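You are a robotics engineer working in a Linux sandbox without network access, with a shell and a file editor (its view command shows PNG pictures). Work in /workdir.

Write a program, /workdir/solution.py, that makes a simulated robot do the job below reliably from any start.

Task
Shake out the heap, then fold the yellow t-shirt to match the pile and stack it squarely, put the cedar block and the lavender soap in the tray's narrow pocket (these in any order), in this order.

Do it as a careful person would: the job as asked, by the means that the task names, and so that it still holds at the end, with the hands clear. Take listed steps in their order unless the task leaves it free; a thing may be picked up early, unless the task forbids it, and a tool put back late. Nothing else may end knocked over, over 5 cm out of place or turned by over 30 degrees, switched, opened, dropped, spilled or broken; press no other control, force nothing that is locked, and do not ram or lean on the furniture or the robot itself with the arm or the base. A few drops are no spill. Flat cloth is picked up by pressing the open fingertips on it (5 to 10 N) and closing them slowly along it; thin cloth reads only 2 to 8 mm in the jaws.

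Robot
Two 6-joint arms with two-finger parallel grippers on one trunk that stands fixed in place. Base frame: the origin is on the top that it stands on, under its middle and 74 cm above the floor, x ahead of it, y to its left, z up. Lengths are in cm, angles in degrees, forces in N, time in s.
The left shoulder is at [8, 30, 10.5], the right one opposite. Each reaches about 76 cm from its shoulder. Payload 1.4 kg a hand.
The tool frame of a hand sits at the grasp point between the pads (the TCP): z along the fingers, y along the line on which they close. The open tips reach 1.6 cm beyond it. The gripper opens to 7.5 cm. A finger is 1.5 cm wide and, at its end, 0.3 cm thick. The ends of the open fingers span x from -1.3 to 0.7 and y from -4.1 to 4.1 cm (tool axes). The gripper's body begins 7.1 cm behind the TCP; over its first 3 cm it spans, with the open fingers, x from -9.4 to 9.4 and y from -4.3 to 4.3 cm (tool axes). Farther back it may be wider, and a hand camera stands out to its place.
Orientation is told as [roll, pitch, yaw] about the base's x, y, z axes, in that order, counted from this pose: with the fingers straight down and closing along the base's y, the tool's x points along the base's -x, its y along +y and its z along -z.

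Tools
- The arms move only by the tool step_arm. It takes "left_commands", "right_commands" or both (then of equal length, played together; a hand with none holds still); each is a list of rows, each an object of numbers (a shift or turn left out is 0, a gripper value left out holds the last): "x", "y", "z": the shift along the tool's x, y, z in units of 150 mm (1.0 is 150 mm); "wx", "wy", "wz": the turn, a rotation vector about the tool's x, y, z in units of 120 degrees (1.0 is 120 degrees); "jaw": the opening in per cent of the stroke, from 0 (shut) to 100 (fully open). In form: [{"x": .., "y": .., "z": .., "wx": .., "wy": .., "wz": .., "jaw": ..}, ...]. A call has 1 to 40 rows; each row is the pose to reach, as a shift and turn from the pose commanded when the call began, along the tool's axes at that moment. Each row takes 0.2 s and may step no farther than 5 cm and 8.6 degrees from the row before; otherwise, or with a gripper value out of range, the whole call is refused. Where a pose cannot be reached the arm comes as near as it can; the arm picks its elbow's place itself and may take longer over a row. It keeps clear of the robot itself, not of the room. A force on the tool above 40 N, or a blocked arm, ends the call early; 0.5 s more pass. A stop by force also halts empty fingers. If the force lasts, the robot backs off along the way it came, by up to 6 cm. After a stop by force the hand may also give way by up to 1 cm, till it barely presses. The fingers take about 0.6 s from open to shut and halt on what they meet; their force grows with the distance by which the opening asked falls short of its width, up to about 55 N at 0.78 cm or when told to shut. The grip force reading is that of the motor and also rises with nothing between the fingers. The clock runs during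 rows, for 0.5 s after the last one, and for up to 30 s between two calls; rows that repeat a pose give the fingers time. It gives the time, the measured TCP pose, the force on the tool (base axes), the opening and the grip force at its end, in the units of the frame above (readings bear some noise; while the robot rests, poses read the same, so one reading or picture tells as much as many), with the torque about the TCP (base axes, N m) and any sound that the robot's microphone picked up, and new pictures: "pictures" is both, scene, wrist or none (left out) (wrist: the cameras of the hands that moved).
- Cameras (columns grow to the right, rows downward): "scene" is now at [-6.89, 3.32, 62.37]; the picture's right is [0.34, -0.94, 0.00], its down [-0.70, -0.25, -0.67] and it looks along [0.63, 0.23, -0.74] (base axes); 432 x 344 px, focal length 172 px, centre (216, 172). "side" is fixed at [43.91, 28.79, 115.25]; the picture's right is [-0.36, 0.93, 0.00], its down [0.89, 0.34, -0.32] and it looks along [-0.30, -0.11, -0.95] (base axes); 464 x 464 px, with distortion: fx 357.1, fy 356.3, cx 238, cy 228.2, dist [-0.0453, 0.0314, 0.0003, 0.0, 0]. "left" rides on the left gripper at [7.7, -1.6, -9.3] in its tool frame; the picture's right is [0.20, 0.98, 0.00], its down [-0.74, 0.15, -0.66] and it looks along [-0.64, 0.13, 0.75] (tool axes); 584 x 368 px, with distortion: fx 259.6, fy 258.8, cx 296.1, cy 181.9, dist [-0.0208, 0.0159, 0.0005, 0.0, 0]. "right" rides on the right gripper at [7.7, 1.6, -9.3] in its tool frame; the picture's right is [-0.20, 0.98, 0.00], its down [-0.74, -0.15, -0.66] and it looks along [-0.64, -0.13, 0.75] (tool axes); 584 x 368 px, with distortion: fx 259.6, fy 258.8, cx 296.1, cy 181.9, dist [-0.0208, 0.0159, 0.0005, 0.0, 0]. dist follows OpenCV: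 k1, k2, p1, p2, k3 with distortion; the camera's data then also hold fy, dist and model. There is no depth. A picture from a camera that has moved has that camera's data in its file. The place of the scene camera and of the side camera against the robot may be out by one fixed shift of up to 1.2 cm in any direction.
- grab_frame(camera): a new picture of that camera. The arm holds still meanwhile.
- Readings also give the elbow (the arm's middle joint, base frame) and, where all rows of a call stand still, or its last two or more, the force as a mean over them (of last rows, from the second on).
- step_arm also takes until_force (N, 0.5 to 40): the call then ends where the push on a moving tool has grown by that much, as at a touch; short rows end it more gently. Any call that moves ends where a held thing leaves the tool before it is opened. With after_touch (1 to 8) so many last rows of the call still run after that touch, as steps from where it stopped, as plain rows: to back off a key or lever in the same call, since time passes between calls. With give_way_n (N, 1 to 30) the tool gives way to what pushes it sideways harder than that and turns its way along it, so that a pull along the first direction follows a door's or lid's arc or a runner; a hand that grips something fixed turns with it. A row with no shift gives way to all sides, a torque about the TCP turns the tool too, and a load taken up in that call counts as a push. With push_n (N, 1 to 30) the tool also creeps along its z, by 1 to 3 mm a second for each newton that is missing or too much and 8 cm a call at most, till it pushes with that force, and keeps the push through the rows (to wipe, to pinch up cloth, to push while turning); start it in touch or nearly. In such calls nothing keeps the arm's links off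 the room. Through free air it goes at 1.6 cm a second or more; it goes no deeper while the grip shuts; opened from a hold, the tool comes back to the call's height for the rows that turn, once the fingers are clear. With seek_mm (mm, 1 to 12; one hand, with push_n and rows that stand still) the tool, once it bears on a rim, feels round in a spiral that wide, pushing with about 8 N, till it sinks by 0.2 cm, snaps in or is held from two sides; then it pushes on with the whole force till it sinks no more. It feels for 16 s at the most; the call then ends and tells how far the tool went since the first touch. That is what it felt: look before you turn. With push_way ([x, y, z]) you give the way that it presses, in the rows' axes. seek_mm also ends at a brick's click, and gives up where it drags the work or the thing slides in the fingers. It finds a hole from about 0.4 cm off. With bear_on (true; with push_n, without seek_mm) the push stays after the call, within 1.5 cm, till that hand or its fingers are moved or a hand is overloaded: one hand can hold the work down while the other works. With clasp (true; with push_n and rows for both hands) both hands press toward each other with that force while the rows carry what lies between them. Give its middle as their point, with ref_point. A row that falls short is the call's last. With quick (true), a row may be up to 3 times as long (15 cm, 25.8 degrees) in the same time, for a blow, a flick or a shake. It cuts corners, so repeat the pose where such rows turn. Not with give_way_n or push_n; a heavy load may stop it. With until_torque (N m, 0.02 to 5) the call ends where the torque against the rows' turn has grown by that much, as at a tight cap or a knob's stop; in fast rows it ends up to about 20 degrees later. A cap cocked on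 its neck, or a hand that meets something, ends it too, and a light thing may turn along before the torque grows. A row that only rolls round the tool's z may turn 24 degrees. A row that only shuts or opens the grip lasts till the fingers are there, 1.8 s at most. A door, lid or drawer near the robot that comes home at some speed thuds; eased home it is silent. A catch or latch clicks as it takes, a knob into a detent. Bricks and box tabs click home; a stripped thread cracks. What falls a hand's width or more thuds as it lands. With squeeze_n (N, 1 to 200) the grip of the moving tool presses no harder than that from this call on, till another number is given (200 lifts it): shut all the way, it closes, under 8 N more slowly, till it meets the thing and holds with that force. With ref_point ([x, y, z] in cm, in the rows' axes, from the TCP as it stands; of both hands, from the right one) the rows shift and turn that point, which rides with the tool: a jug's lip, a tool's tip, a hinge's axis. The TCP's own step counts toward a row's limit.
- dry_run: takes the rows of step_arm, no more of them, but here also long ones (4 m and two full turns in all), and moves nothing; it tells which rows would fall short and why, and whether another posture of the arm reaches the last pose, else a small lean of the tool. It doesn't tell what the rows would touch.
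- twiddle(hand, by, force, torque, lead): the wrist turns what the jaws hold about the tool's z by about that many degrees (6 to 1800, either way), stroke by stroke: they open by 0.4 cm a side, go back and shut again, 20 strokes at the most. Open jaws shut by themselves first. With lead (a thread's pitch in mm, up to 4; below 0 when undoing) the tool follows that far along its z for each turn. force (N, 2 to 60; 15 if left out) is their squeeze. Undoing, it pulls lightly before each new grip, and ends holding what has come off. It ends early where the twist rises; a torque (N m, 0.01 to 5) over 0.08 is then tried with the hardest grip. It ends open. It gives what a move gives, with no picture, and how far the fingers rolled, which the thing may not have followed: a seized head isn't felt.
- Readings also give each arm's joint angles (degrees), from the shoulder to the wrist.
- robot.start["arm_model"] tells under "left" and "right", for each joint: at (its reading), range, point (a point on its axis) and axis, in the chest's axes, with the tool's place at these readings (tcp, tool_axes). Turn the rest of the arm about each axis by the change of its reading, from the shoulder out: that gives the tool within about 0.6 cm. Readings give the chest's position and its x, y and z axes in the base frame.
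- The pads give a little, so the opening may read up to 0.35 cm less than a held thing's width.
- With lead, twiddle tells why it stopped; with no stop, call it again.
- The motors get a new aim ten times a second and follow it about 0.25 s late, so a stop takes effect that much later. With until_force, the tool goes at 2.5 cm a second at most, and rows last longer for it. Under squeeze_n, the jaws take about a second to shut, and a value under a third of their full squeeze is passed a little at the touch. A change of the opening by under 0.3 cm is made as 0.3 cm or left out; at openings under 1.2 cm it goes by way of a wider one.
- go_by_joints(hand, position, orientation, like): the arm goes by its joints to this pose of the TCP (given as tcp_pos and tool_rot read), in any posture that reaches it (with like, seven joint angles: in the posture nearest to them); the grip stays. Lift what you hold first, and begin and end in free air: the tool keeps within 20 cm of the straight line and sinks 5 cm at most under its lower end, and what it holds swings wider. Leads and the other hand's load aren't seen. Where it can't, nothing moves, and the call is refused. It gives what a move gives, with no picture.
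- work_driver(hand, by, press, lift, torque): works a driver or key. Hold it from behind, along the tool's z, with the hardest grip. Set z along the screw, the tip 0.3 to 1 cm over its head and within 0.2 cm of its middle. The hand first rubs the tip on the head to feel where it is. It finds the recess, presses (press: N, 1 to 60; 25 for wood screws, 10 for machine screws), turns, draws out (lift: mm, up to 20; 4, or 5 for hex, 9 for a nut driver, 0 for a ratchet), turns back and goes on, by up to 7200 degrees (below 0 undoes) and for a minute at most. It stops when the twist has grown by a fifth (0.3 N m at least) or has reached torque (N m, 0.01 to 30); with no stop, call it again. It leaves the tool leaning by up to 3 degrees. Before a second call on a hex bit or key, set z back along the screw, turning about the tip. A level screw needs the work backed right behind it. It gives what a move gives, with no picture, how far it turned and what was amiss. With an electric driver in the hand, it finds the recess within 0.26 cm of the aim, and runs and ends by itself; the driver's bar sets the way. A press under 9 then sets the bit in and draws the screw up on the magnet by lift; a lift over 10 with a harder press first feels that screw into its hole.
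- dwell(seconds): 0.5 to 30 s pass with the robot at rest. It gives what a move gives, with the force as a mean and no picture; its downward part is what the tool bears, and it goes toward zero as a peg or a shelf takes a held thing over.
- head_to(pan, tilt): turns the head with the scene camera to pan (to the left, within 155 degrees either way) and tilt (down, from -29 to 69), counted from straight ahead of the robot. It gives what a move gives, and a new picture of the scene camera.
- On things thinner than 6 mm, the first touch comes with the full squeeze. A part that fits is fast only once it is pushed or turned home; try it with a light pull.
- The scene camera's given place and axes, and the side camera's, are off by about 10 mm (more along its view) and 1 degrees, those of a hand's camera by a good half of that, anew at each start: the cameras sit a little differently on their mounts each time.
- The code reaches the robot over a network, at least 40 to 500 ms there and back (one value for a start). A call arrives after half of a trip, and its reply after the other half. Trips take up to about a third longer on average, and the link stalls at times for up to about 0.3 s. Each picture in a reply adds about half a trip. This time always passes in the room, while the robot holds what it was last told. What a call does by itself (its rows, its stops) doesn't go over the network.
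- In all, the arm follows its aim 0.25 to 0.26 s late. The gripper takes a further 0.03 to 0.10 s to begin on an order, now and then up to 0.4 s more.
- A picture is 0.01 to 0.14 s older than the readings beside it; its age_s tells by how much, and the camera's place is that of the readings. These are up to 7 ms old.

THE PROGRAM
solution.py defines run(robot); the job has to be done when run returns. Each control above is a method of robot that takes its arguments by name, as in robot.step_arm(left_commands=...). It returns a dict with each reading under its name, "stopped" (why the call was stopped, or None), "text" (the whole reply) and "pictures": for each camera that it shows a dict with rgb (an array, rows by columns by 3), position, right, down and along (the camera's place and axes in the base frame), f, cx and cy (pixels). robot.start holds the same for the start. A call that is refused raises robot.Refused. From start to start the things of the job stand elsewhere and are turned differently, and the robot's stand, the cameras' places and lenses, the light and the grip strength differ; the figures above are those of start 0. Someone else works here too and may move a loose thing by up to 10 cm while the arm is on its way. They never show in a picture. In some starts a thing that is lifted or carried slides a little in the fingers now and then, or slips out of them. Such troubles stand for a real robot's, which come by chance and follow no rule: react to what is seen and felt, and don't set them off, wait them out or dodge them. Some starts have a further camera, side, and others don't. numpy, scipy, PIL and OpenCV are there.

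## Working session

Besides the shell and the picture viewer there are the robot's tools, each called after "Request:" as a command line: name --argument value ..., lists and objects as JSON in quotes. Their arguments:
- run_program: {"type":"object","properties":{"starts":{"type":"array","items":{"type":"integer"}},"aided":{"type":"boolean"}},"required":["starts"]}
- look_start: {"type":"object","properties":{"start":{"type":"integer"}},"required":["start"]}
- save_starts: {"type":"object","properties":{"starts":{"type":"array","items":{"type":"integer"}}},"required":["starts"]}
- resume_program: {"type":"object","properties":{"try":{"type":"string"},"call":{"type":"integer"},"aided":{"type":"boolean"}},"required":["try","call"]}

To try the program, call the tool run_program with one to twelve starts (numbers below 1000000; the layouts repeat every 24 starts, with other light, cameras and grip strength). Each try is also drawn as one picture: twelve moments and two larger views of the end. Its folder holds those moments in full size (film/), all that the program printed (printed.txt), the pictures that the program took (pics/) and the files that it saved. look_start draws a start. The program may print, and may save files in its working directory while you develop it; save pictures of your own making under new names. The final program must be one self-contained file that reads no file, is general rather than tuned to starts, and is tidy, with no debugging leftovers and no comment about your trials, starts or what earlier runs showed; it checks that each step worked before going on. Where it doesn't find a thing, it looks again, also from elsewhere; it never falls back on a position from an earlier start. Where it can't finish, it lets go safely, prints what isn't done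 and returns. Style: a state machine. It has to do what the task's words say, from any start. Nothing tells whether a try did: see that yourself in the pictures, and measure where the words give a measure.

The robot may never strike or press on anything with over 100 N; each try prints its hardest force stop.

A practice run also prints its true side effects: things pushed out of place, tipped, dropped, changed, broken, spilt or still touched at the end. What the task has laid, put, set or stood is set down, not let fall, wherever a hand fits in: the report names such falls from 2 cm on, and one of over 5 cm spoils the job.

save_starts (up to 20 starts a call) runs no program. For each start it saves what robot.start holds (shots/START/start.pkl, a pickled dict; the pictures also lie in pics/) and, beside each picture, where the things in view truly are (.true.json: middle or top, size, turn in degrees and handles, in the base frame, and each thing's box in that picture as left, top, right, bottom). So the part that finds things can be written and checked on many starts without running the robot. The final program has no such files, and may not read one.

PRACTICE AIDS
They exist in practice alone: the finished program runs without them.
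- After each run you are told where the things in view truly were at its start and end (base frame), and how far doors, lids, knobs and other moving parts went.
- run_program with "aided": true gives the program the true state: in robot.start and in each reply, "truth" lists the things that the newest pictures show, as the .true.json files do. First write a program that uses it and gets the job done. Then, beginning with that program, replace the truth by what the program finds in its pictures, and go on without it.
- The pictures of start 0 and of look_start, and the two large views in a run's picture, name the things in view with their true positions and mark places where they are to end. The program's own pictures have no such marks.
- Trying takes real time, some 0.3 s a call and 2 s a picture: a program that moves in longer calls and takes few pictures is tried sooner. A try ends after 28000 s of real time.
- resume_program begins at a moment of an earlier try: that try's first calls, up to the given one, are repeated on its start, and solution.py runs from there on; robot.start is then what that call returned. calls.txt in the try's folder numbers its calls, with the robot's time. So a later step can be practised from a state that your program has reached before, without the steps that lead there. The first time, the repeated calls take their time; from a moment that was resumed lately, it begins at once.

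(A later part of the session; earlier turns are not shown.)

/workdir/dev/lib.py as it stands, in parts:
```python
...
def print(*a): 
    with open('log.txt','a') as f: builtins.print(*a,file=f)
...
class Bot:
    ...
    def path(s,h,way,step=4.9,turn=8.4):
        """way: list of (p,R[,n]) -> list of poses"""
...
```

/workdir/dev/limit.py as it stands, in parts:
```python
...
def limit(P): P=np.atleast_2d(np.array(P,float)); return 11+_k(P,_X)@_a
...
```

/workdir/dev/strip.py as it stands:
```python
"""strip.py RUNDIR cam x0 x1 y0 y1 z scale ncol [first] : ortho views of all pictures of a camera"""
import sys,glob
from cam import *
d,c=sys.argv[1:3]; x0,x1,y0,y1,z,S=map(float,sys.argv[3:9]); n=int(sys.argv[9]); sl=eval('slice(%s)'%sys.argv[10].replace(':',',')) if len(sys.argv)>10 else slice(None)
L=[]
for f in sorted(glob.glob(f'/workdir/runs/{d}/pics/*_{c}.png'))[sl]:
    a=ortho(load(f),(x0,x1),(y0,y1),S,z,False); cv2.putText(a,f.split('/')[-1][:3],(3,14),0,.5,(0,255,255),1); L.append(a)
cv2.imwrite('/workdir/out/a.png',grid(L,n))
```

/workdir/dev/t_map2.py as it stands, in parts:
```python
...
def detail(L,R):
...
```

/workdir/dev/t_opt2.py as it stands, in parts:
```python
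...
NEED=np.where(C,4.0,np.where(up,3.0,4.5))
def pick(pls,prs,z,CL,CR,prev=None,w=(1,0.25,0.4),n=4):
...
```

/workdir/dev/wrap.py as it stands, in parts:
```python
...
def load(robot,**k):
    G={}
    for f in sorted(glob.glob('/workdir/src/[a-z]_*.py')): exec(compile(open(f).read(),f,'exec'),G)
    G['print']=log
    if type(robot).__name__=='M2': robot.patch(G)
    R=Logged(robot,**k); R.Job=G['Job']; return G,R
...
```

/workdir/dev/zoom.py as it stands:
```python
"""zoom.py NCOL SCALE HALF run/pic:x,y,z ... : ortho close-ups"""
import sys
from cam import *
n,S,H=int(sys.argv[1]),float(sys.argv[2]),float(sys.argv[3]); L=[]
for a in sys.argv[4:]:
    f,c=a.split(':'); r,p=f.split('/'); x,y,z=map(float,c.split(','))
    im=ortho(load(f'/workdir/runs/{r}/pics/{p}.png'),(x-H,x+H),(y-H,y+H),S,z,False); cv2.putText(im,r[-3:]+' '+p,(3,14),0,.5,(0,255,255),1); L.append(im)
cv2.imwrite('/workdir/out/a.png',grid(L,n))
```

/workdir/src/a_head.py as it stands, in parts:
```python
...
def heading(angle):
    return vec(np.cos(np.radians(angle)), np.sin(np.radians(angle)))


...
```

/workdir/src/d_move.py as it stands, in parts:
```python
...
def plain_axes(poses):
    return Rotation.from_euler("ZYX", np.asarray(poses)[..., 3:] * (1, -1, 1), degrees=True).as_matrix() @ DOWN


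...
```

```bash
cd /workdir && cat runs/024_start196/log.txt | cut -c1-260 | head -120; ls runs/024_start196 runs/024_start196/pics | head -100
```

```text
{'state': 'draw_out', 'snap': 'scene'}
[1] step survey t=161.4 real=1 | l [24.2,41.9,15.5] [0,-1,0] F[0,0,0] o3.01 g0 | r [24.1,-42.0,15.4] [0,0,0] F[0,1,0] o2.98 g0
[2] go_b survey t=162.4 real=2 | l [24.1,42.0,15.2] [0,0,0] F[2,0,0] o3.01 g0
[3] go_b survey t=163.4 real=2 | r [24.0,-42.0,15.0] [0,0,0] F[1,-1,1] o2.98 g0
[4] head survey/look t=164.7 real=4
drag {'left': array([27.81646139, 16.55793353,  0.7       ,  0.87094183,  0.        ,
        0.        ]), 'right': array([ 28.42673279, -23.58628914,   0.7       ,   0.87094183,
         0.        ,   0.        ])} {'left': array([33.9, 16.7,  2.6,  0. ,  0. ,  0. ]), 'right': array([ 33.9       , -23.44886111,   2.6       ,   0.        ,
         0.        ,   0.        ])}
[5] step draw_out/drag/pinch t=169.2 real=20 | l [28.3,15.7,2.0] [-2,-1,1] F[1,-2,10] o0.31 g55 | r [28.5,-22.9,1.8] [2,0,1] F[1,0,8] o0.2 g55
[6] step draw_out/drag/carry t=171.0 real=31 | l [33.7,16.2,2.6] [-1,0,0] F[-3,0,-1] o0.31 g55 | r [33.7,-23.0,2.8] [1,0,0] F[-3,0,0] o0.2 g55
[7] step draw_out/drag/let_go/aside t=174.4 real=44 | l [24.2,41.8,14.7] [0,0,0] F[2,0,0] o3.01 g0 | r [24.5,-42.2,14.8] [0,0,0] F[3,-1,1] o3.0 g0
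   shirt [[[23.0,16.5,0.6],[31.7,18.4,1.8],[21.9,-14.7,2.2],[28.4,-16.7,0.8]],'neck',[26.7,-24.1,0.2],'open',0.52,'top',2.8]
half -25.0727634112204 17.44804119187507 -0.5682933208840559 {'left': array([33.72392429, 17.71749054]), 'right': array([18.42007531, 16.71628112])} {'left': array([ 34.04847343, -22.04235827]), 'right': array([ 18.71510544, -21.729245  ])}
[9] step fold_half/pinch t=184.1 real=82 | r [18.1,16.7,2.8] [1,-30,16] F[-1,-3,6] o0.5 g12
[10] step fold_half/carry t=185.5 real=91 | r [18.2,16.2,3.3] [20,-29,13] F[1,4,2] o0.49 g12
[11] step fold_half/pinch t=190.0 real=121 | l [34.2,17.4,2.2] [-2,20,9] F[2,-1,7] o0.38 g53
[12] step fold_half/follow/carry t=194.2 real=152 | l [33.9,-20.9,4.4] [-32,-9,-18] F[-3,2,1] o0.36 g52 | r [18.8,-21.7,4.3] [4,-12,-7] F[0,2,2] o0.49 g12
   shirt [[[23.2,-21.5,3.0],[31.8,-19.9,2.6],[21.4,-14.4,1.5],[28.3,-15.3,0.7]],'neck',[26.5,-22.6,0.2],'open',0.25,'top',4.5]
   gap 4.0 row 0 own -1.1 row 4 of 7
[14] step fold_half t=197.1 real=171 | l [34.5,-23.2,6.1] [-36,-14,-17] F[0,0,-1] o2.46 g0 | r [18.9,-24.2,7.6] [4,-11,-7] F[0,2,1] o2.49 g0
[15] step fold_half/aside t=200.5 real=175 | l [24.4,42.1,15.1] [0,0,0] F[2,1,0] o2.46 g0 | r [24.0,-41.8,15.0] [0,0,0] F[-3,2,-2] o2.49 g0
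   shirt [[[22.6,-24.7,1.4],[31.2,-27.1,0.2],[21.5,-14.2,1.5],[28.3,-15.3,0.7]],'neck',[26.6,-22.6,0.2],'open',0.28,'top',4.0]
[17] step fetch_tray/tray_view t=203.6 real=178 | l [26.9,-10.0,16.4] [-8,-13,-29] F[-5,8,-5] o2.46 g0
[18] head fetch_tray/tray_view/look t=205.5 real=180
   shirt [[[22.6,-24.7,1.4],[31.2,-27.1,0.2],[21.5,-14.2,1.5],[28.3,-15.3,0.7]],'neck',[26.6,-22.6,0.2],'open',0.28,'top',4.0]
far Box(middle=array([27.94940032, 58.5949764 ]), yaw=np.float64(0.75), size=array([20.7, 16.5]), contrast=np.float32(0.42625806)) Box(middle=array([24.04447472, 57.95485789]), yaw=np.float64(0.0), size=array([35. , 25.5]), contrast=np.float32(0.21754271))
[20] step fetch_tray/slide_tray t=209.7 real=184 | l [25.5,45.0,2.8] [1,0,0] F[1,-1,2] o4.16 g0
[21] step fetch_tray/slide_tray t=211.6 real=187 | l [25.5,45.1,2.8] [-1,0,2] F[-1,0,3] o0.48 g55
[22] step fetch_tray/slide_tray t=217.0 real=194 | l [30.6,5.9,3.0] [1,2,-2] F[-2,6,2] o0.49 g55
[23] step fetch_tray/slide_tray t=218.8 real=197 | l [31.4,4.3,3.0] [-1,1,-1] F[4,-3,5] o0.48 g55
[24] step fetch_tray/slide_tray t=221.2 real=200 | l [31.3,4.6,12.7] [0,1,0] F[0,1,-2] o2.97 g0
[25] step fetch_tray/aside t=222.9 real=202 | l [23.9,42.0,14.8] [1,0,0] F[-2,-1,-2] o2.97 g0
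   shirt [[[22.6,-24.7,1.4],[31.2,-27.1,0.2],[21.5,-14.2,1.5],[28.3,-15.3,0.7]],'neck',[26.6,-22.6,0.2],'open',0.28,'top',4.0]
[27] head stack/view/look t=225.3 real=205
   shirt [[[22.6,-24.7,1.4],[31.2,-27.1,0.2],[21.5,-14.2,1.5],[28.3,-15.3,0.7]],'neck',[26.6,-22.6,0.2],'open',0.28,'top',4.0]
mid Box(middle=array([35.90623409, 17.6167062 ]), yaw=np.float64(1.583333333333334), size=array([22.9, 18.9]), contrast=np.float32(0.29985374)) Box(middle=array([34.72470502, 16.60231522]), yaw=np.float64(-1.75), size=array([20.2, 16.8]), contrast=np.float32(0
packet 21.74999997410707 18.668749981331253 [25.66562495 -5.14292657] -1.7830553415652052e-15
[29] step stack/pinch t=235.2 real=263 | l [33.8,-5.3,2.9] [-11,26,9] F[-3,3,6] o0.63 g55 | r [18.5,-4.8,2.6] [0,-28,22] F[-1,-1,13] o0.62 g29
[30] step stack/follow/carry t=240.6 real=307 | l [21.3,24.8,27.4] [-46,-14,70] F[1,-4,2] o0.62 g54 | r [23.0,9.2,27.7] [3,-37,87] F[-2,0,-3] o0.52 g54
   shirt [[[24.4,11.8,6.6],[26.4,27.3,8.4],[24.8,14.8,16.0],[22.5,20.6,15.5]],'neck',[22.3,20.7,9.2],'open',0.1,'top',28.4]
[32] step stack/follow/carry t=245.4 real=342 | l [44.9,26.2,8.6] [4,26,81] F[-4,-2,0] o0.59 g55 | r [44.3,10.1,9.4] [-3,-31,88] F[-2,1,1] o0.52 g55
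   shirt [[[26.7,10.4,6.0],[31.5,27.5,2.2],[35.8,14.1,5.2],[34.2,19.6,6.7]],'neck',[28.4,19.2,4.8],'open',0.25,'top',9.1]
[34] step stack/aside t=250.9 real=367 | l [24.3,42.1,14.9] [0,0,0] F[2,2,2] o3.99 g0 | r [24.6,-42.4,15.0] [0,0,0] F[2,-1,1] o4.02 g0
   shirt [[[26.7,10.4,6.0],[31.5,27.6,2.3],[35.8,14.1,5.2],[34.1,19.5,6.6]],'neck',[28.4,19.2,4.8],'open',0.28,'top',8.2]
[36] step return_tray/slide_tray t=254.6 real=374 | l [31.7,3.2,3.0] [-1,0,-4] F[-1,1,0] o4.28 g0
[37] step return_tray/slide_tray t=256.6 real=385 | l [31.6,4.2,2.9] [0,1,-2] F[1,1,2] o0.49 g55
[38] step return_tray/slide_tray t=261.9 real=414 | l [27.3,45.1,2.6] [-2,-4,-1] F[6,-1,3] o0.48 g54
[39] step return_tray/slide_tray t=263.7 real=423 | l [25.9,45.3,2.6] [-2,-2,-1] F[-4,0,1] o0.48 g55
[40] step return_tray/slide_tray t=266.1 real=437 | l [25.5,45.3,12.8] [-1,0,0] F[0,-1,-2] o2.98 g0
[41] step return_tray/tray_view t=268.2 real=440 | l [26.8,-9.9,16.1] [-9,-12,-29] F[-4,6,-5] o2.98 g0
[42] head return_tray/tray_view/look t=270.1 real=442
   shirt [[[20.7,52.2,6.0],[25.5,69.3,2.3],[29.8,55.9,5.2],[28.1,61.2,6.6]],'neck',[22.4,60.9,4.8],'open',0.28,'top',8.1]
back Box(middle=array([31.05444812, 16.70440753]), yaw=np.float64(-3.416666666666666), size=array([35. , 25.5]), contrast=np.float32(0.1835085)) Box(middle=array([26.82382454, 63.21368044]), yaw=np.float64(-11.75), size=array([35. , 25.5]), contrast=np.float32
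[44] step return_tray/aside t=273.2 real=446 | l [23.6,42.0,15.0] [0,1,0] F[0,0,-1] o2.98 g0
   shirt [[[20.7,52.2,6.0],[25.5,69.3,2.3],[29.8,55.9,5.2],[28.1,61.2,6.6]],'neck',[22.4,60.9,4.8],'open',0.28,'top',8.1]
[46] head stow/find/view/look t=275.6 real=450
   shirt [[[20.7,52.2,6.0],[25.5,69.3,2.3],[29.8,55.9,5.2],[28.1,61.2,6.6]],'neck',[22.4,60.9,4.8],'open',0.28,'top',8.1]
[49] step stow/take t=277.8 real=454 | r [36.3,-34.9,11.0] [0,0,-4] F[-2,0,-1] o7.5 g0
take block [ 36.3 -34.9] 86 [(np.float64(0.4), array([ 37.6, -35.6]), 88)]
[50] step stow/take t=282.6 real=459 | r [36.4,-34.9,2.3] [0,0,-4] F[0,0,1] o4.93 g33
[52] step stow/put/bring t=286.6 real=464 | r [28.1,4.1,2.7] [1,0,0] F[1,1,3] o4.93 g32
[53] step stow/put/let_go/aside t=290.4 real=468 | r [24.1,-42.2,14.8] [-1,0,0] F[-1,1,-1] o6.93 g0
   shirt [[[20.7,52.2,6.0],[25.5,69.3,2.3],[29.8,55.9,5.2],[28.1,61.2,6.6]],'neck',[22.4,60.9,4.8],'open',0.28,'top',8.1]
[56] step stow/take t=293.0 real=471 | l [28.1,3.7,10.9] [0,-15,4] F[-3,5,-2] o7.5 g0
take block [28.2  3.4] 94 [(np.float64(0.4), array([27.8,  3.5]), 104)]
[57] step stow/take t=297.7 real=475 | l [28.3,3.3,2.3] [-1,-15,4] F[-1,0,2] o4.94 g32
[58] step stow/bring t=303.4 real=484 | l [14.7,70.2,10.7] [-1,-15,-13] F[0,-6,5] o4.94 g32
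   > the left forearm leant on something, up to 27 N
[60] step stow/bring t=305.8 real=488 | l [15.0,72.2,9.0] [5,-14,-15] F[1,-9,8] o4.94 g32
   > the left forearm leant on something, up to 30 N
[61] step stow/bring t=308.2 real=491 | l [15.2,72.1,9.0] [5,-15,-13] F[-2,-10,6] o4.94 g32
   > the left forearm leant on something, up to 30 N
[62] step stow/bring t=310.6 real=493 | l [14.9,72.0,9.2] [4,-14,-15] F[2,-10,7] o4.94 g32
   > the left forearm leant on something, up to 32 N
   > hardest press of base, trunk or arm so far: 32 N
[63] step stow t=313.3 real=496 STOP:stopped in row 8 (left hand): the arm was blocked (forearm on something outside); the commanded pose is now the measured one | l [14.4,68.3,11.2] [-6,-15,-12] F[1,4,3] o6.44 g0
   > the left forearm leant on something, up to 43 N
   > hardest press of base, trunk or arm so far: 41 N
   > stops so far: 1
   > stopped in row 8 (left hand): the arm was blocked (forearm on something outside); the commanded pose is now the measured one
[64] step stow/aside t=314.4 real=498 | l [14.5,68.6,11.2] [-6,-15,-13] F[1,4,1] o6.44 g0
   > left hand out of reach, approached as far as the arm can: row 1 (row 1: joint 4 at its end (1 is at the shoulder); short by 9.4 cm and 7.0 degrees)
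   > hardest press of base, trunk or arm so far: 41 N
   > stops so far: 1
   shirt [[[20.7,52.2,6.0],[25.5,69.3,2.3],[29.8,55.9,5.2],[28.1,61.2,6.6]],'neck',[22.4,60.9,4.8],'open',0.28,'top',8.1]
[66] step stow/aside/retreat t=315.9 real=500 | l [14.5,68.6,11.2] [-6,-15,-13] F[0,4,1] o6.44 g0
   > left hand out of reach, approached as far as the arm can: row 1 (row 1: joint 4 at its end (1 is at the shoulder); short by 2.8 cm and 6.0 degrees)
   > hardest press of base, trunk or arm so far: 41 N
   > stops so far: 1
[67] step stow/aside/retreat t=316.9 real=501 | l [14.5,68.6,11.2] [-6,-15,-13] F[0,3,1] o6.44 g0
   > left hand out of reach, approached as far as the arm can: row 1 (row 1: joint 4 at its end (1 is at the shoulder); short by 9.4 cm and 7.0 degrees)
   > hardest press of base, trunk or arm so far: 41 N
   > stops so far: 1
[68] go_b stow/aside/retreat t=318.5 real=502 | l [24.3,42.1,15.0] [0,0,0] F[3,2,1] o6.44 g0
   > hardest press of base, trunk or arm so far: 41 N
   > stops so far: 1
   shirt [[[20.7,52.2,6.0],[25.5,69.3,2.3],[29.8,55.9,5.2],[28.1,61.2,6.6]],'neck',[22.4,60.9,4.8],'open',0.28,'top',8.1]
[72] step stow/take t=320.7 real=506 | r [26.5,-35.4,11.0] [0,0,17] F[2,-1,1] o7.5 g0
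   > hardest press of base, trunk or arm so far: 41 N
   > stops so far: 1
take soap [ 26.3 -35.1] 107 [(np.float64(0.7), array([ 27.6, -35.3]), 107)]
[73] step stow/take t=324.9 real=510 | r [26.5,-35.4,2.0] [-1,0,17] F[-1,-1,1] o5.53 g32
   > hardest press of base, trunk or arm so far: 41 N
   > stops so far: 1
[75] step stow/put/bring t=328.9 real=515 | r [28.5,3.7,2.4] [0,0,0] F[1,0,5] o5.52 g32
   > hardest press of base, trunk or arm so far: 41 N
   > stops so far: 1
[76] step stow/put/let_go/aside t=332.7 real=519 | r [23.9,-42.4,15.1] [-1,0,-1] F[-1,1,-1] o7.5 g0
   > hardest press of base, trunk or arm so far: 41 N
   > stops so far: 1
   shirt [[[20.7,52.2,6.0],[25.5,69.3,2.3],[29.8,55.9,5.2],[28.1,61.2,6.6]],'neck',[22.4,60.9,4.8],'open',0.28,'top',8.1]
[79] step stow/take t=335.3 real=523 | l [28.3,3.2,10.8] [0,-15,4] F[-2,2,-1] o7.5 g0
   > hardest press of base, trunk or arm so far: 41 N
   > stops so far: 1
take soap [28.5  3. ] 94 [(np.float64(0.8), array([27.9,  3. ]), 94)]
[80] step stow/take t=339.3 real=527 | l [28.5,2.8,2.3] [-1,-15,4] F[0,-1,2] o5.52 g32
   > hardest press of base, trunk or arm so far: 41 N
   > stops so far: 1
[81] step stow/bring t=344.6 real=535 | l [12.7,65.4,7.0] [1,-15,-12] F[0,1,0] o5.52 g32
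runs/024_start196:
calls.txt
film
film.png
log.txt
pics
printed.txt
solution.py

runs/024_start196/pics:
093_side.json
093_side.png
097_scene.json
097_scene.png
100_scene.json
100_scene.png
101_side.json
101_side.png
106_scene.json
106_scene.png
107_side.json
107_side.png
109_scene.json
109_scene.png
110_side.json
110_side.png
112_scene.json
112_scene.png
113_side.json
113_side.png
120_scene.json
120_scene.png
121_side.json
121_side.png
122_scene.json
122_scene.png
123_side.json
123_side.png
125_scene.json
125_scene.png
126_side.json
126_side.png
127_scene.json
127_scene.png
128_side.json
128_side.png
129_scene.json
129_scene.png
130_side.json
130_side.png
138_scene.json
138_scene.png
139_side.json
139_side.png
140_scene.json
140_scene.png
141_side.json
141_side.png
142_scene.json
142_scene.png
143_side.json
143_side.png
145_right.json
145_right.png
149_scene.json
149_scene.png
150_side.json
150_side.png
152_left.json
152_left.png
155_left.json
155_left.png
160_left.json
160_left.png
161_scene.json
161_scene.png
162_side.json
162_side.png
166_scene.json
166_scene.png
167_side.json
167_side.png
169_right.json
169_right.png
173_scene.json
173_scene.png
174_side.json
174_side.png
176_left.json
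176_left.png
179_left.json
179_left.png
184_left.json
184_left.png
185_scene.json
185_scene.png
186_side.json
186_side.png
```

```bash
cd /workdir/dev && python3 strip.py 024_start196 side 5 55 -32 34 3 7.5 3 1:10 && python3 -c "
import json
d=json.load(open('/workdir/shots/4/pics/000_side.true.json'))
print(json.dumps(d)[:3500])"
```

```text
{"time_s": 0.0, "things": [{"name": "yellow t-shirt", "centre": [24.5, 0.6, 3.2], "corners": [[35.8, 0.2, 0.4], [15.3, 9.4, 0.8], [13.7, 0.5, 0.2], [35.1, -5.5, 0.3]], "top_z": 11.1, "own_corners": [[31.5, 4.3, 0.1], [25.3, 0.6, 0.1], [15.9, 7.5, 0.1], [32.7, -4.1, 0.1]], "lies_open": 0.21, "neck": [16.0, -0.8, 0.5], "box": [154, 246, 216, 315]}, {"name": "cedar block", "centre": [32.2, -18.3, 1.0], "size": [5.0, 3.2, 2.0], "yaw": 82.0, "tilt": 0, "foot_top_z": [0.0, 2.0], "box": [109, 280, 128, 296]}, {"name": "tray's narrow pocket", "top": [9.9, 58.2, 0.4], "size": [24.0, 5.4], "yaw": 90.0}, {"name": "lavender soap", "centre": [24.0, -23.9, 1.0], "size": [5.6, 3.4, 2.0], "yaw": 102.0, "tilt": 0, "foot_top_z": [0.0, 2.0], "box": [100, 252, 120, 265]}, {"name": "folded t-shirt", "centre": [27.5, 58.3, 3.6], "size": [18.9, 22.9, 2.1], "yaw": 90.0, "tilt": 0, "foot_top_z": [2.6, 4.7], "box": [330, 296, 397, 379]}, {"name": "folded t-shirt", "centre": [26.7, 58.2, 1.5], "size": [18.9, 22.9, 2.1], "yaw": 89.0, "tilt": 0, "foot_top_z": [0.3, 2.7], "box": [327, 295, 382, 364]}, {"name": "drawer tray", "centre": [24.1, 58.1, 1.3], "size": [25.5, 35.0, 2.6], "yaw": 90.0, "tilt": 0, "foot_top_z": [0.0, 2.6], "box": [310, 259, 413, 396]}]}
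```

View /workdir/out/a.png

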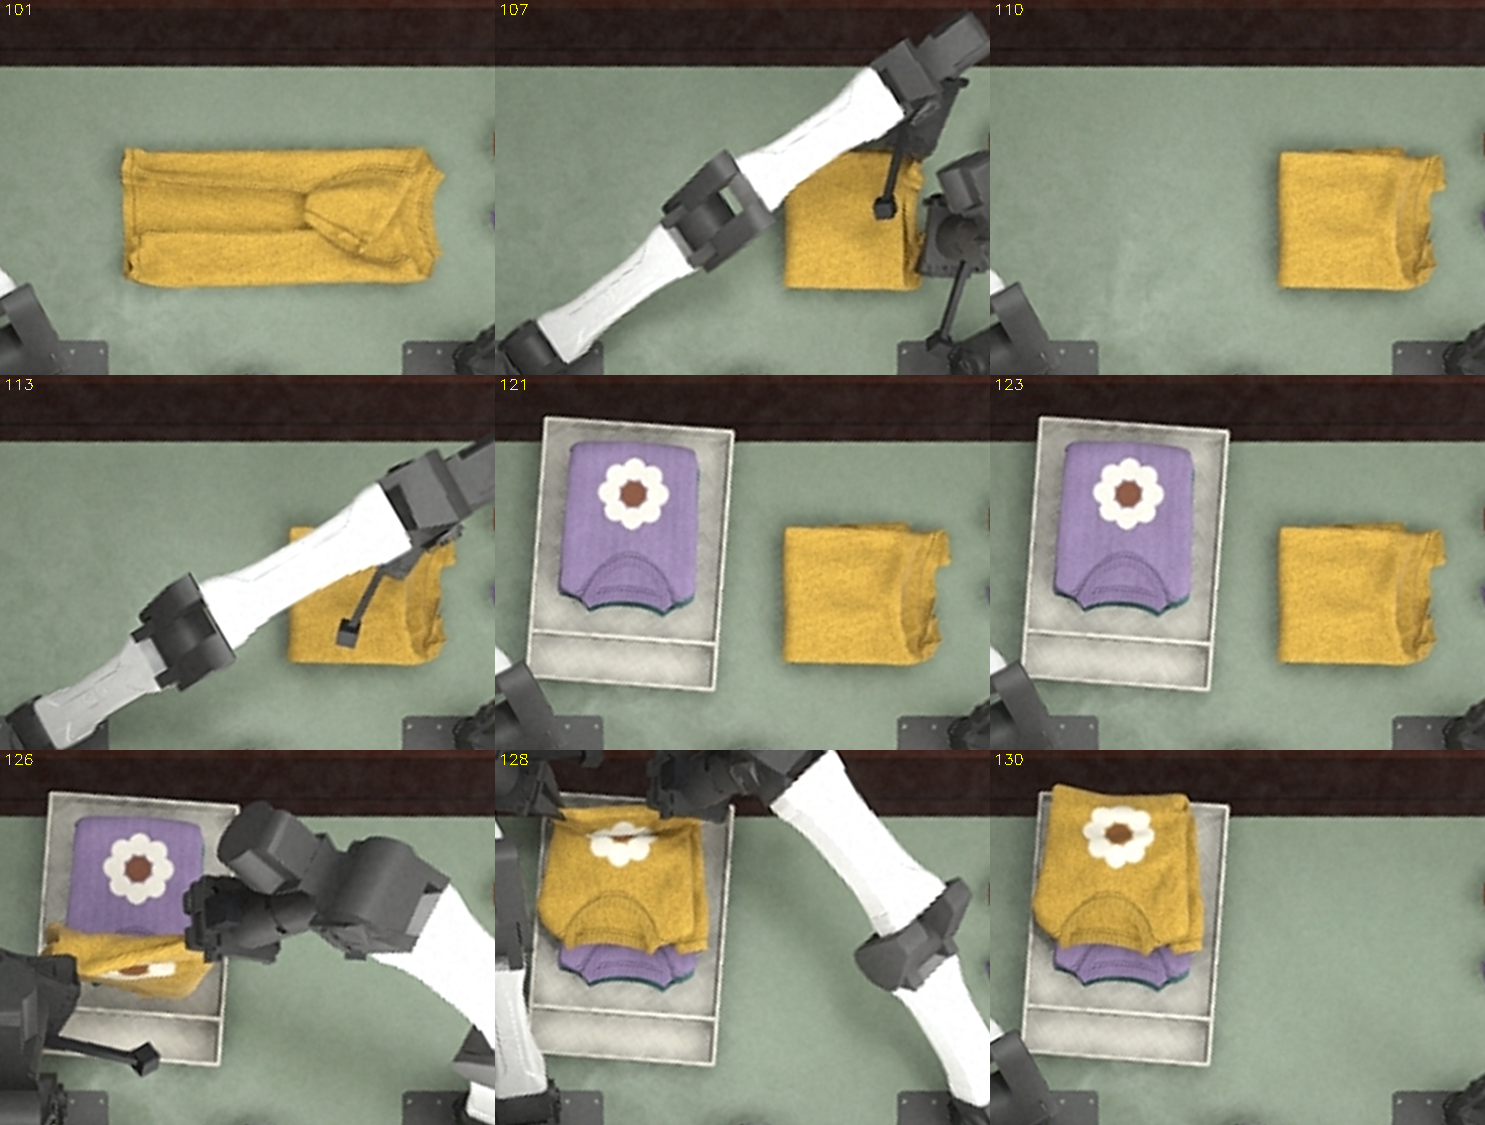

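```bash
cd /workdir
cd dev; cat bulk.py limit.py t_opt2.py t_chk.py t_map2.py probe_sol.py
```

```text
HAND_BULK = np.array([(-4.4, 0, -13.5, 3.5), (-4.4, 0, -10.5, 3.6), (-4.4, 2, -8.3, 3), (-4.4, -2, -8.3, 3),
                      (-6.9, 0, -8.3, 2.8), (-1.9, 0, -8.3, 2.8), (-2.5, 0, -5, 2.8), (-0.8, 0, -1.5, 2.2),
                      (2, 0, -9.2, 1.3), (5, 0, -9.5, 1.3), (8.4, 0, -9.7, 2.4)])
POLE = np.array([(-0.275 * z, 0, z, 5.0 if z < 6 else 2.5) for z in range(0, 60, 4)])
def bulk(hand, places, axes):
    """The arm's body as balls (x, y, z, radius), from its base to its fingers, for each of several poses."""
    swing, lift, elbow, bend = posture(hand, places, axes).T[:4, :, None]
    way = lambda angle: np.c_[np.sin(angle) * np.cos(swing), np.sin(angle) * np.sin(swing), np.cos(angle)]
    root = SHOULDER[hand] + 2 * way(0 * lift + np.pi / 2)
    knee = root + UPPER_ARM * way(lift)
    hump, cuff = knee + 5 * way(lift + elbow - np.pi / 2), knee + FOREARM * way(lift + elbow)
    wrist = cuff + WRIST * way(lift + elbow + bend)
    links = [(0 * root + SHOULDER[hand] - (0, 0, 7), root, 4.6, 2), (root + 5 * way(lift), knee - 4 * way(lift), 3.3, 5),
             (knee, hump + 2 * way(lift + elbow), 4.8, 2), (hump + 6 * way(lift + elbow), cuff, 3.7, 5),
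             (wrist, wrist + 7 * way(lift + elbow + bend - np.pi / 2), 3.6, 3)]
    balls = [np.c_[a + share * (b - a), np.full(len(a), radius)] for a, b, radius, count in links
             for share in np.linspace(0, 1, count)]
    balls += [np.c_[places + axes @ ball[:3], np.full(len(places), ball[3])] for ball in HAND_BULK]
    return np.stack(balls, 1)


def room(first, second):
    """The least gap between two sets of balls."""
    apart = np.linalg.norm(first[..., :, None, :3] - second[..., None, :, :3], axis=-1)
    return (apart - first[..., :, None, 3] - second[..., None, :, 3]).min((-1, -2))


"""GP fit of the planner's least x for the right hand (run 020): limit(y,z,yaw,pitch,roll)"""
import pickle,numpy as np,shutil,os
if not os.path.exists('/workdir/dev/rec.pkl'): shutil.copy('/tmp/rec.pkl','/workdir/dev/rec.pkl')
_r=[r for r in pickle.load(open('/workdir/dev/rec.pkl','rb')) if r[1]==1 and ('body' in r[0] or r[0]=='none')]
_X=np.array([r[3]['right'][r[4]] for r in _r]); _y=_X[:,0]-0.5; _X=_X[:,1:]
_L=np.array([8,14,25,35,35.])
_k=lambda A,B: (lambda d:(1+1.732*d)*np.exp(-1.732*d))(np.linalg.norm((A[:,None]-B[None])/_L,axis=-1))*16
_Ki=np.linalg.inv(_k(_X,_X)+0.3*np.eye(len(_X))); _a=_Ki@(_y-11)
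def limit(P): P=np.atleast_2d(np.array(P,float)); return 11+_k(P,_X)@_a
if __name__=='__main__':
    print('LOO rms',np.sqrt(np.mean((_a/np.diag(_Ki))**2)))
    np.set_printoptions(precision=0,suppress=True,linewidth=200)
    yaws=np.arange(-30,61,10)
    for y,z,ps,rolls in((-24,4,(-15,0,15),(-10,0)),(-20,4,(-15,0,15),(0,)),(-4,3,(10,20,30,40),(0,)),(4,10,(10,20,30),(0,)),(10,8,(10,20,30),(0,)),(15,3,(0,10,20,30,40),(0,))):
        print('y',y,'yaws',yaws)
        for r in rolls:
            for p in ps: print('    pitch %3d roll %3d'%(p,r),limit([(y,z,w,p,r) for w in yaws]))
from t_chk import *
cam=np.isin(N,['cam','rod']); C=cam[:,None]|cam[None]; up=(np.array(N)=='upper')[:,None]&(np.array(N)=='wrist')[None]
NEED=np.where(C,4.0,np.where(up,3.0,4.5))
def pick(pls,prs,z,CL,CR,prev=None,w=(1,0.25,0.4),n=4):
    o={}
    for h,ps,Cc in(('left',pls,CL),('right',prs,CR)):
        Cc=np.array(list(itertools.product(*Cc)),float); B=[];pen=((Cc*w)**2).sum(1)/1500
        for p in ps:
            P=np.c_[np.tile([*p,z],(len(Cc),1)),Cc]; e=ev(h,P); B.append(e[1])
            bent=np.degrees(np.arccos(np.clip((e[0][:,:,2]*plain_axes(P)[:,:,2]).sum(1),-1,1)))
            pen=pen+np.maximum(2-e[3],0)**2+bent**2/200
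            if h=='right' and z<13: pen=pen+np.maximum(2-(P[:,0]-limit(P[:,1:])),0)**2
        k=np.argsort(pen)[:150]; o[h]=(Cc[k],[b[k] for b in B],pen[k])
    l,r=o['left'],o['right']; T=l[2][:,None]+r[2][None]
    for a,b in zip(l[1],r[1]):
        for i in range(len(a)):
            D=np.linalg.norm(a[i][None,:,None,:3]-b[:,None,:,:3],axis=-1)-a[i][None,:,None,3]-b[:,None,:,3]
            T[i]+=np.maximum((NEED-D).max((1,2)),0)**2
    for f in np.argsort(T.ravel())[:n]:
        i,j=np.unravel_index(f,T.shape); print('  %.2f'%T[i,j],l[0][i],r[0][j],detail([*pls[0],z,*l[0][i]],[*prs[0],z,*r[0][j]]))
from t_opt import *
from limit import limit
def rep2(ways,A):
    for w in ways:
        P=[dense(np.c_[w[k][:,:3],A[:,k]+np.c_[w[k][:,3],0*A[:,k,:2]]]) for k in(0,1)]
        l,r=ev('left',P[0]),ev('right',P[1]); a,b=l[1],r[1]
        D=np.linalg.norm(a[:,:,None,:3]-b[:,None,:,:3],axis=-1)-a[:,:,None,3]-b[:,None,:,3]
        cam=np.isin(N,['cam','rod']); C=cam[:,None]|cam[None]; up=(np.array(N)=='upper')[:,None]&(np.array(N)=='wrist')[None]
        f=lambda v:'%.1f@%.1f'%(v.min(),v.argmin()/3)
        print('cam',f(D[:,C].min(1)),'upper',f(D[:,up].min(1)),'rest',f(D[:,~C&~up].min(1)),'own',f(P[1][:,0]-limit(P[1][:,1:])+9*(P[1][:,2]>13)),'jm',f(np.minimum(l[3],r[3])),'ownL',f(l[2]))
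if __name__=='__main__':
  ways=[]
  for x,dy in((12.5,0),(12.5,2),(12.5,-2),(16,1),(16,-2)):
    ys=np.array([15,10,-2,-14,-19.5,-23.5])+dy; zs=[2.4,10,15.5,11,4,4]
    ways.append([np.c_[np.full(6,x+d),ys,zs,np.zeros(6)] for d in(17.5,1.4)])
  A=np.array([[(15,-28,0),(20,22,0)],[(5,-27,-15),(20,22,5)],[(-5,-25,-25),(15,18,5)],[(-20,-22,-25),(10,8,0)],[(-30,-20,-25),(6,0,-5)],[(-30,-20,-30),(6,-5,-8)]],float)
  rep2(ways,A); report(ways[:1],A)
  ways=[]
  for x,dy,px,py in((12.5,0,32.7,15.5),(12.5,-2,31.5,17),(16,1,34,14.5),(12.5,2,32,14)):
    M=np.array([(x+9.45,-4+dy,2.4,0),(x+10.5,-6+dy,9,0),(x+12,-11+dy,18,10),(25,-12+dy,26,30),(22,-2,27.5,70),(px-14,py,26.5,90),(px-8,py,24,90),(px+2,py,17,90),(px+7.5,py,9.5,90),(px+9.5,py,8,90),(px+13.5,py,8.5,90)])
    ways.append([np.c_[M[:,:2]+s*8.1*np.array([heading(a) for a in M[:,3]]),M[:,2:]] for s in(1,-1)])
  A=[[(10,-25,0),(22,24,0)],[(5,-25,-15),(20,26,0)],[(-5,-20,-30),(10,30,0)],[(-10,-10,-35),(0,33,5)],[(-15,0,-35),(-5,33,5)],[(-20,10,-35),(-5,30,5)],[(-20,0,-30),(-10,30,5)],[(-20,-10,-20),(-10,28,5)],[(-10,-22,0),(-8,25,0)],[(-8,-25,8),(-5,25,0)],[(-8,-25,8),(-5,25,0)]]
  rep2(ways,np.array(A,float))
from t_map import *
np.set_printoptions(precision=0,suppress=True)
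def names(hand):
    return ['base']*2+['upper']*5+['elbow']*2+['fore']*5+['wrist']*3+['m','m','rail','rail','rail','rail','fing','tip','rod','rod','cam']
N=names(0)
def detail(L,R):
    l,r=ev('left',np.array([L],float)),ev('right',np.array([R],float))
    a,b=l[1][0],r[1][0]
    D=np.linalg.norm(a[:,None,:3]-b[None,:,:3],axis=-1)-a[:,None,3]-b[None,:,3]
    k=np.dstack(np.unravel_index(np.argsort(D.ravel()),D.shape))[0]; seen=[];o=[]
    for i,j in k:
        if (N[i],N[j]) not in seen: seen.append((N[i],N[j])); o.append('%s-%s %.1f'%(N[i],N[j],D[i,j]))
        if len(o)==3: break
    lean=lambda ax: np.degrees(np.arcsin(ax[0][:2,2]))
    return ', '.join(o)+' | own %.1f %.1f | jm %.0f %.0f'%(l[2][0],r[2][0],l[3][0],r[3][0])+' point %s %s'%(lean(l[0]),lean(r[0]))
if __name__=='__main__':
  for x in (12,15):
    for tag,y,yaws,rolls in (('hem',16,(-30,-15,0,15,30),(-25,-12,0,8)),('hem',13,(-30,-15,0,15,30),(-25,-12,0,8)),('flip',-3,(-30,-15,0,15,30),(-20,-10,0)),('land',-22,(-30,-15,0,15,30),(0,15))):
        L,R=(x+17.5,y),(x+1.4,y)
        s,a,b,l,r=best(L,R,2.5,0,yaws,(-30,-15,0,15,30),rolls)
        print(x,tag,y,'%.1f'%s,a,b,detail([*L,2.5,*a],[*R,2.5,*b]))
  print(detail([28.8,16.7,2.4,31.7,-30.7,1.2],[13.1,15.5,2.6,4.2,-1.4,2.3]))
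  print(detail([29.0,-3.8,2.9,-13.5,-23.8,-24.1],[13.4,-3.9,1.9,-32.3,24.5,-24.6]))
  print(detail([28.8,-4.2,3.4,-13.5,-25.8,-24.1],[13.3,-4.7,3.1,-36,19,-21]))
"""as solution.py: dry-runs the recorded mock paths in /workdir/out/rec/*.pkl"""
import sys; sys.path.insert(0,'/workdir/dev')
from wrap import *
import pickle
from scipy.spatial.transform import Rotation as Rot
@safe
def run(robot):
    G,R=load(robot,side=False); job=G['Job'](robot); job.survey(); A=job.arms; H=G['HANDS']
    files=sorted(glob.glob('/workdir/out/rec/*.pkl'))[number()//24%4::4]
    for f in files:
        rec=pickle.load(open(f,'rb')); P=np.array([[r[1][k][0] for k in(0,1)] for r in rec]); Q=np.array([[r[1][k][1] for k in(0,1)] for r in rec])
        home=np.flatnonzero(np.abs(P-[(24,42,15),(24,-42,15)]).max((1,2))<0.2)
        for a,b in zip(home,home[1:]):
            if b-a<4: continue
            F=np.c_[P.reshape(len(P),-1),15*Q.reshape(len(Q),-1)]; idx=list(range(a,b+1))
            while len(idx)>41:
                X=F[idx]; d=X[2:]-X[:-2]; e=X[1:-1]-X[:-2]; t=np.clip((e*d).sum(1)/((d*d).sum(1)+1e-9),0,1)
                idx.pop(1+int(np.linalg.norm(e-t[:,None]*d,axis=1).argmin()))
            idx=idx[1:]
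            try: t=robot.dry_run(**{h+'_commands':[G['row_between'](A.aim[h],(P[i,k],Q[i,k])) for i in idx] for k,h in enumerate(H)})['text']
            except robot.Refused as e: log(f[-14:],rec[a+3][0],'refused',str(e)[:100]); continue
            if 'fall short' in t:
                import re
                for l in t.split('\n'):
                    m=re.search(r'(left|right).*?row (\d+)',l)
                    if m:
                        i=idx[int(m[2])-1]; k=H.index(m[1]); log(f[-14:],rec[i][0],P[i,k].round(1),Rot.from_matrix(Q[i,k]@G['DOWN']).as_euler('ZYX',degrees=True).round()*(1,-1,1),l[:230].replace('hand would fall short','').replace('the arm would meet',''))
    log('done')
```

```bash
cd /workdir/dev; cat t_map.py | head -16; cat > /tmp/t1.py <<'EOF'
import sys; sys.path.insert(0,'/workdir/dev')
from t_opt2 import *
Y=range(-30,31,10)
for xr in (18.5,16.5):
  for y in (-14,-11,-8,-5):
    print('open-end pinch',xr,y)
    pick([(xr+15.8,y)],[(xr,y)],2.4,[Y,range(-30,21,10),(0,)],[Y,range(0,36,7),(0,)],n=2)
EOF
time python3 /tmp/t1.py
```

```text
import glob,numpy as np,itertools,sys
G={}
for f in sorted(glob.glob('/workdir/src/[a-d]_*.py')): exec(compile(open(f).read(),f,'exec'),G)
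exec(open('/workdir/dev/bulk.py').read(),G); globals().update(G)
def ev(hand,P):
    ax=tool_axes(hand,P); b=bulk(hand,P[:,:3],ax)
    own=np.minimum(room(b[:,14:],b[:,:7]),room(b,POLE)); jm=joint_margin(hand,P[:,:3],ax)
    return ax,b,own,jm
def best(pl,pr,z,base=0,yaws=(-20,-10,0,10,20),pits=(-25,-12,0,12,25),rolls=(0,)):
    C=np.array(list(itertools.product(yaws,pits,rolls)),float)
    o={}
    for h,p in(('left',pl),('right',pr)):
        P=np.c_[np.tile([*p,z],(len(C),1)),C+(base,0,0)]; o[h]=(P,)+ev(h,P)
    g=room(o['left'][2][:,None],o['right'][2][None])
    s=np.minimum(g-2.5,np.minimum(o['left'][3][:,None],o['right'][3][None]))
    s=np.where((o['left'][4][:,None]>1)&(o['right'][4][None]>1),s,-9)
open-end pinch 18.5 -14
  0.88 [ 30. -10.   0.] [ 0. 35.  0.] cam-rail 3.7, cam-m 6.2, cam-fing 6.7 | own 19.5 8.0 | jm 2 27 point [ -6. -10.] [35.  0.]
  0.90 [-30.  20.   0.] [10. 35.  0.] cam-rail 3.6, cam-fing 3.8, cam-tip 5.0 | own 19.3 6.0 | jm 24 24 point [ 17. -10.] [34.  6.]
open-end pinch 18.5 -11
  0.65 [ 20. -20.   0.] [ 0. 35.  0.] cam-rail 4.5, cam-m 6.9, cam-fing 7.7 | own 20.5 5.8 | jm 4 32 point [-14. -13.] [35.  0.]
  0.67 [ 30. -10.   0.] [ 0. 35.  0.] cam-rail 4.4, cam-m 6.7, cam-fing 7.3 | own 20.3 5.8 | jm 4 32 point [-8. -6.] [35.  0.]
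open-end pinch 18.5 -8
  0.40 [ 20. -10.   0.] [ 0. 35.  0.] cam-rail 3.7, cam-m 6.2, cam-fing 6.7 | own 20.7 3.4 | jm 3 38 point [-9. -4.] [35.  0.]
  0.43 [ 20. -20.   0.] [ 0. 35.  0.] cam-rail 4.9, cam-m 7.4, cam-fing 8.2 | own 20.2 3.4 | jm 3 38 point [-16. -10.] [35.  0.]
open-end pinch 18.5 -5
  0.28 [ 10. -20.   0.] [ 0. 35.  0.] cam-rail 4.5, cam-m 7.0, cam-fing 7.7 | own 17.6 1.5 | jm 3 45 point [-16.  -8.] [35.  0.]
  0.33 [ 20. -20.   0.] [ 0. 28.  0.] cam-rail 4.1, cam-m 6.4, elbow-wrist 7.0 | own 19.4 2.2 | jm 3 46 point [-18.  -8.] [28.  0.]
open-end pinch 16.5 -14
  0.69 [ 30. -10.   0.] [ 0. 35.  0.] cam-rail 4.2, cam-m 6.6, cam-fing 7.1 | own 19.2 7.4 | jm 3 27 point [-7. -7.] [35.  0.]
  0.74 [ 30. -20.   0.] [ 0. 28.  0.] cam-rail 4.2, cam-m 6.5, rod-rail 7.8 | own 19.9 7.7 | jm 6 29 point [-15. -14.] [28.  0.]
open-end pinch 16.5 -11
  0.45 [ 20. -20.   0.] [ 0. 35.  0.] cam-rail 4.9, cam-m 7.4, cam-fing 8.1 | own 20.3 4.8 | jm 4 32 point [-16. -11.] [35.  0.]
  0.52 [ 20. -20.   0.] [10. 35.  0.] cam-rail 4.9, cam-m 7.3, cam-fing 8.1 | own 20.3 6.9 | jm 4 29 point [-16. -11.] [34.  6.]
open-end pinch 16.5 -8
  0.29 [ 10. -20.   0.] [ 0. 35.  0.] cam-rail 4.6, cam-m 7.0, cam-fing 7.8 | own 18.5 2.2 | jm 3 38 point [-16.  -8.] [35.  0.]
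  0.33 [ 20. -20.   0.] [ 0. 28.  0.] cam-rail 4.1, cam-m 6.4, cam-fing 8.0 | own 20.4 2.8 | jm 3 40 point [-18.  -8.] [28.  0.]
open-end pinch 16.5 -5
  0.24 [ 10. -20.   0.] [10. 35.  0.] cam-rail 4.9, cam-m 7.4, cam-fing 8.2 | own 17.7 1.7 | jm 3 40 point [-18.  -5.] [34.  6.]
  0.27 [ 10. -20.   0.] [ 0. 28.  0.] cam-rail 3.7, cam-m 6.0, elbow-wrist 7.4 | own 17.7 0.7 | jm 3 44 point [-18.  -5.] [28.  0.]
real	0m2.334s
user	0m2.094s
sys	0m0.220s
```

```bash
cd /workdir/dev; cat > t_opt4.py <<'EOF'
from t_opt2 import *
def pick2(M,z,d,CL,CR,span=16,w=(1,0.25,0.3),n=3,want=((0,0,0),(0,0,0))):
    o={}
    for k,(h,Cc) in enumerate((('left',CL),('right',CR))):
        Cc=np.array(list(itertools.product(*Cc)),float); pen=(((Cc-want[k])*w)**2).sum(1)/1500
        p=np.array(M)+SIDE[h]*span/2*heading(d)
        P=np.c_[np.tile([*p,z],(len(Cc),1)),Cc+(d,0,0)]; e=ev(h,P)
        bent=np.degrees(np.arccos(np.clip((e[0][:,:,2]*plain_axes(P)[:,:,2]).sum(1),-1,1)))
        pen=pen+np.maximum(2-e[3],0)**2+bent**2/200+np.maximum(3-e[2],0)**2/4
        if h=='right' and z<13 and d<45: pen=pen+np.maximum(2-(P[:,0]-limit(P[:,1:])),0)**2
        i=np.argsort(pen)[:200]; o[h]=(Cc[i],e[1][i],pen[i],P[i])
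    l,r=o['left'],o['right']; T=l[2][:,None]+r[2][None]; a,b=l[1],r[1]
    for i in range(len(a)):
        D=np.linalg.norm(a[i][None,:,None,:3]-b[:,None,:,:3],axis=-1)-a[i][None,:,None,3]-b[:,None,:,3]
        T[i]+=np.maximum((NEED-D).max((1,2)),0)**2
    print(M,z,d)
    for f in np.argsort(T.ravel())[:n]:
        i,j=np.unravel_index(f,T.shape); print('  %.2f'%T[i,j],l[0][i],r[0][j],detail(l[3][i],r[3][j]))
if __name__=='__main__':
    Y=range(-30,31,10); PL=range(-40,21,10); PR=range(0,51,10); R=range(-50,51,10)
    for M,z,d in(((25,-8.5),2.4,0),((25,-7),9,0),((26,-2),18,5),((28,5),26,25),((36,16),27.5,60),((46.5,26),27,90),((44,26),24,90),((35,26),17,90),((27.5,26),10,90),((25,26),8.3,90),((22,26),8.6,90)):
        pick2(M,z,d,[Y,PL,R],[Y,PR,R],n=2)
EOF
time python3 t_opt4.py
```

```text
(25, -8.5) 2.4 0
  0.08 [  0. -20. -20.] [ 0. 30.  0.] cam-rail 4.8, cam-m 7.1, cam-fing 8.2 | own 18.5 3.3 | jm 16 39 point [-19. -20.] [30.  0.]
  0.08 [  0. -30. -20.] [ 0. 10. 10.] cam-wrist 4.3, cam-rail 4.4, cam-m 5.9 | own 16.4 7.1 | jm 3 38 point [-27. -21.] [10. 10.]
(25, -7) 9 0
  0.08 [  0. -20. -20.] [ 0. 30.  0.] cam-rail 4.8, cam-m 7.1, cam-fing 8.2 | own 16.4 5.6 | jm 3 29 point [-19. -20.] [30.  0.]
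  0.08 [  0. -20. -20.] [ 0. 20. 20.] cam-rail 4.6, cam-m 6.6, cam-wrist 6.8 | own 16.4 9.1 | jm 3 41 point [-19. -20.] [19. 20.]
(26, -2) 18 5
  0.09 [  0. -20. -30.] [ 0. 20. 10.] cam-rail 4.5, cam-m 6.3, cam-wrist 6.6 | own 15.7 9.4 | jm 3 19 point [-15. -32.] [19. 12.]
  0.10 [  0. -20. -30.] [ 0. 10. 20.] cam-rail 4.5, cam-wrist 5.0, cam-m 5.9 | own 15.7 11.6 | jm 3 24 point [-15. -32.] [ 8. 21.]
(28, 5) 26 25
  0.10 [  0. -10. -30.] [ 0. 20. 20.] cam-rail 4.2, cam-m 6.0, cam-fing 6.4 | own 16.8 14.8 | jm 3 11 point [  4. -31.] [ 8. 26.]
  0.10 [  0. -10. -30.] [ 0. 30. 10.] cam-rail 4.5, cam-m 6.6, cam-fing 6.6 | own 16.8 14.0 | jm 3 13 point [  4. -31.] [22. 21.]
(36, 16) 27.5 60
  0.12 [  0.   0. -30.] [ 0. 40.  0.] cam-rail 4.2, cam-fing 5.4, cam-m 6.3 | own 19.9 15.9 | jm 10 15 point [ 26. -14.] [19. 34.]
  0.12 [  0. -10. -30.] [ 0. 40.  0.] cam-rail 5.3, cam-fing 7.1, cam-m 7.5 | own 19.1 15.9 | jm 6 15 point [ 21. -22.] [19. 34.]
(46.5, 26) 27 90
  0.33 [  0. -10. -30.] [  0.  50. -50.] cam-rail 4.1, cam-m 6.4, cam-fing 6.5 | own 21.2 20.1 | jm 13 5 point [30. -9.] [51. 30.]
  0.34 [  0. -20. -30.] [  0.  50. -50.] cam-rail 6.0, cam-m 8.3, cam-fing 8.6 | own 21.1 20.1 | jm 12 5 point [ 30. -17.] [51. 30.]
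(44, 26) 24 90
  0.19 [  0. -10. -20.] [  0.  50. -30.] cam-rail 5.3, cam-fing 7.3, cam-m 7.7 | own 20.3 20.7 | jm 5 4 point [20. -9.] [30. 42.]
  0.20 [  0. -20. -20.] [  0.  50. -30.] cam-rail 7.3, cam-fing 9.4, cam-m 9.7 | own 20.0 20.7 | jm 4 4 point [ 20. -19.] [30. 42.]
(35, 26) 17 90
  0.08 [  0. -10. -10.] [  0.  40. -10.] cam-rail 4.2, cam-m 6.7, cam-fing 6.8 | own 18.7 20.2 | jm 11 19 point [ 10. -10.] [10. 39.]
  0.09 [  0. -10. -10.] [ 0. 40.  0.] cam-rail 4.7, cam-fing 7.0, cam-m 7.2 | own 18.7 20.3 | jm 11 3 point [ 10. -10.] [ 1. 42.]
(27.5, 26) 10 90
  0.05 [  0. -20.   0.] [ 0. 30.  0.] cam-rail 4.5, cam-m 6.9, cam-wrist 7.3 | own 13.5 18.0 | jm 13 29 point [ -0. -20.] [ 0. 30.]
  0.06 [  0. -20.   0.] [  0.  30. -10.] cam-rail 4.6, cam-m 6.9, cam-wrist 7.1 | own 13.5 17.5 | jm 13 38 point [ -0. -20.] [10. 29.]
(25, 26) 8.3 90
  0.05 [  0. -20.   0.] [ 0. 30.  0.] cam-rail 4.5, cam-m 6.9, cam-wrist 7.2 | own 11.1 17.5 | jm 16 38 point [ -0. -20.] [ 0. 30.]
  0.05 [  0. -30.   0.] [ 0. 20.  0.] cam-rail 5.0, cam-wrist 5.5, cam-m 7.1 | own 11.2 15.5 | jm 13 10 point [ -0. -30.] [ 0. 20.]
(22, 26) 8.6 90
  0.05 [  0. -20.   0.] [ 0. 30.  0.] cam-rail 4.5, cam-m 6.9, cam-wrist 7.1 | own 8.2 16.9 | jm 14 40 point [ -0. -20.] [ 0. 30.]
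  0.05 [  0. -30.   0.] [ 0. 20.  0.] cam-rail 5.0, cam-wrist 5.4, cam-m 7.1 | own 8.4 14.8 | jm 11 19 point [ -0. -30.] [ 0. 20.]
real	0m15.304s
user	0m15.460s
sys	0m0.128s
```

```bash
cd /workdir/dev; python3 zoom.py 3 10 24 024_start196/112_scene:24,58,2.6 024_start196/122_scene:31,17,2.6 024_start196/129_scene:31,17,2.6 024_start196/138_scene:24,58,2.6 024_start196/140_scene:24,58,2.6 024_start196/142_scene:24,58,2.6
```

```text
(no output)
```

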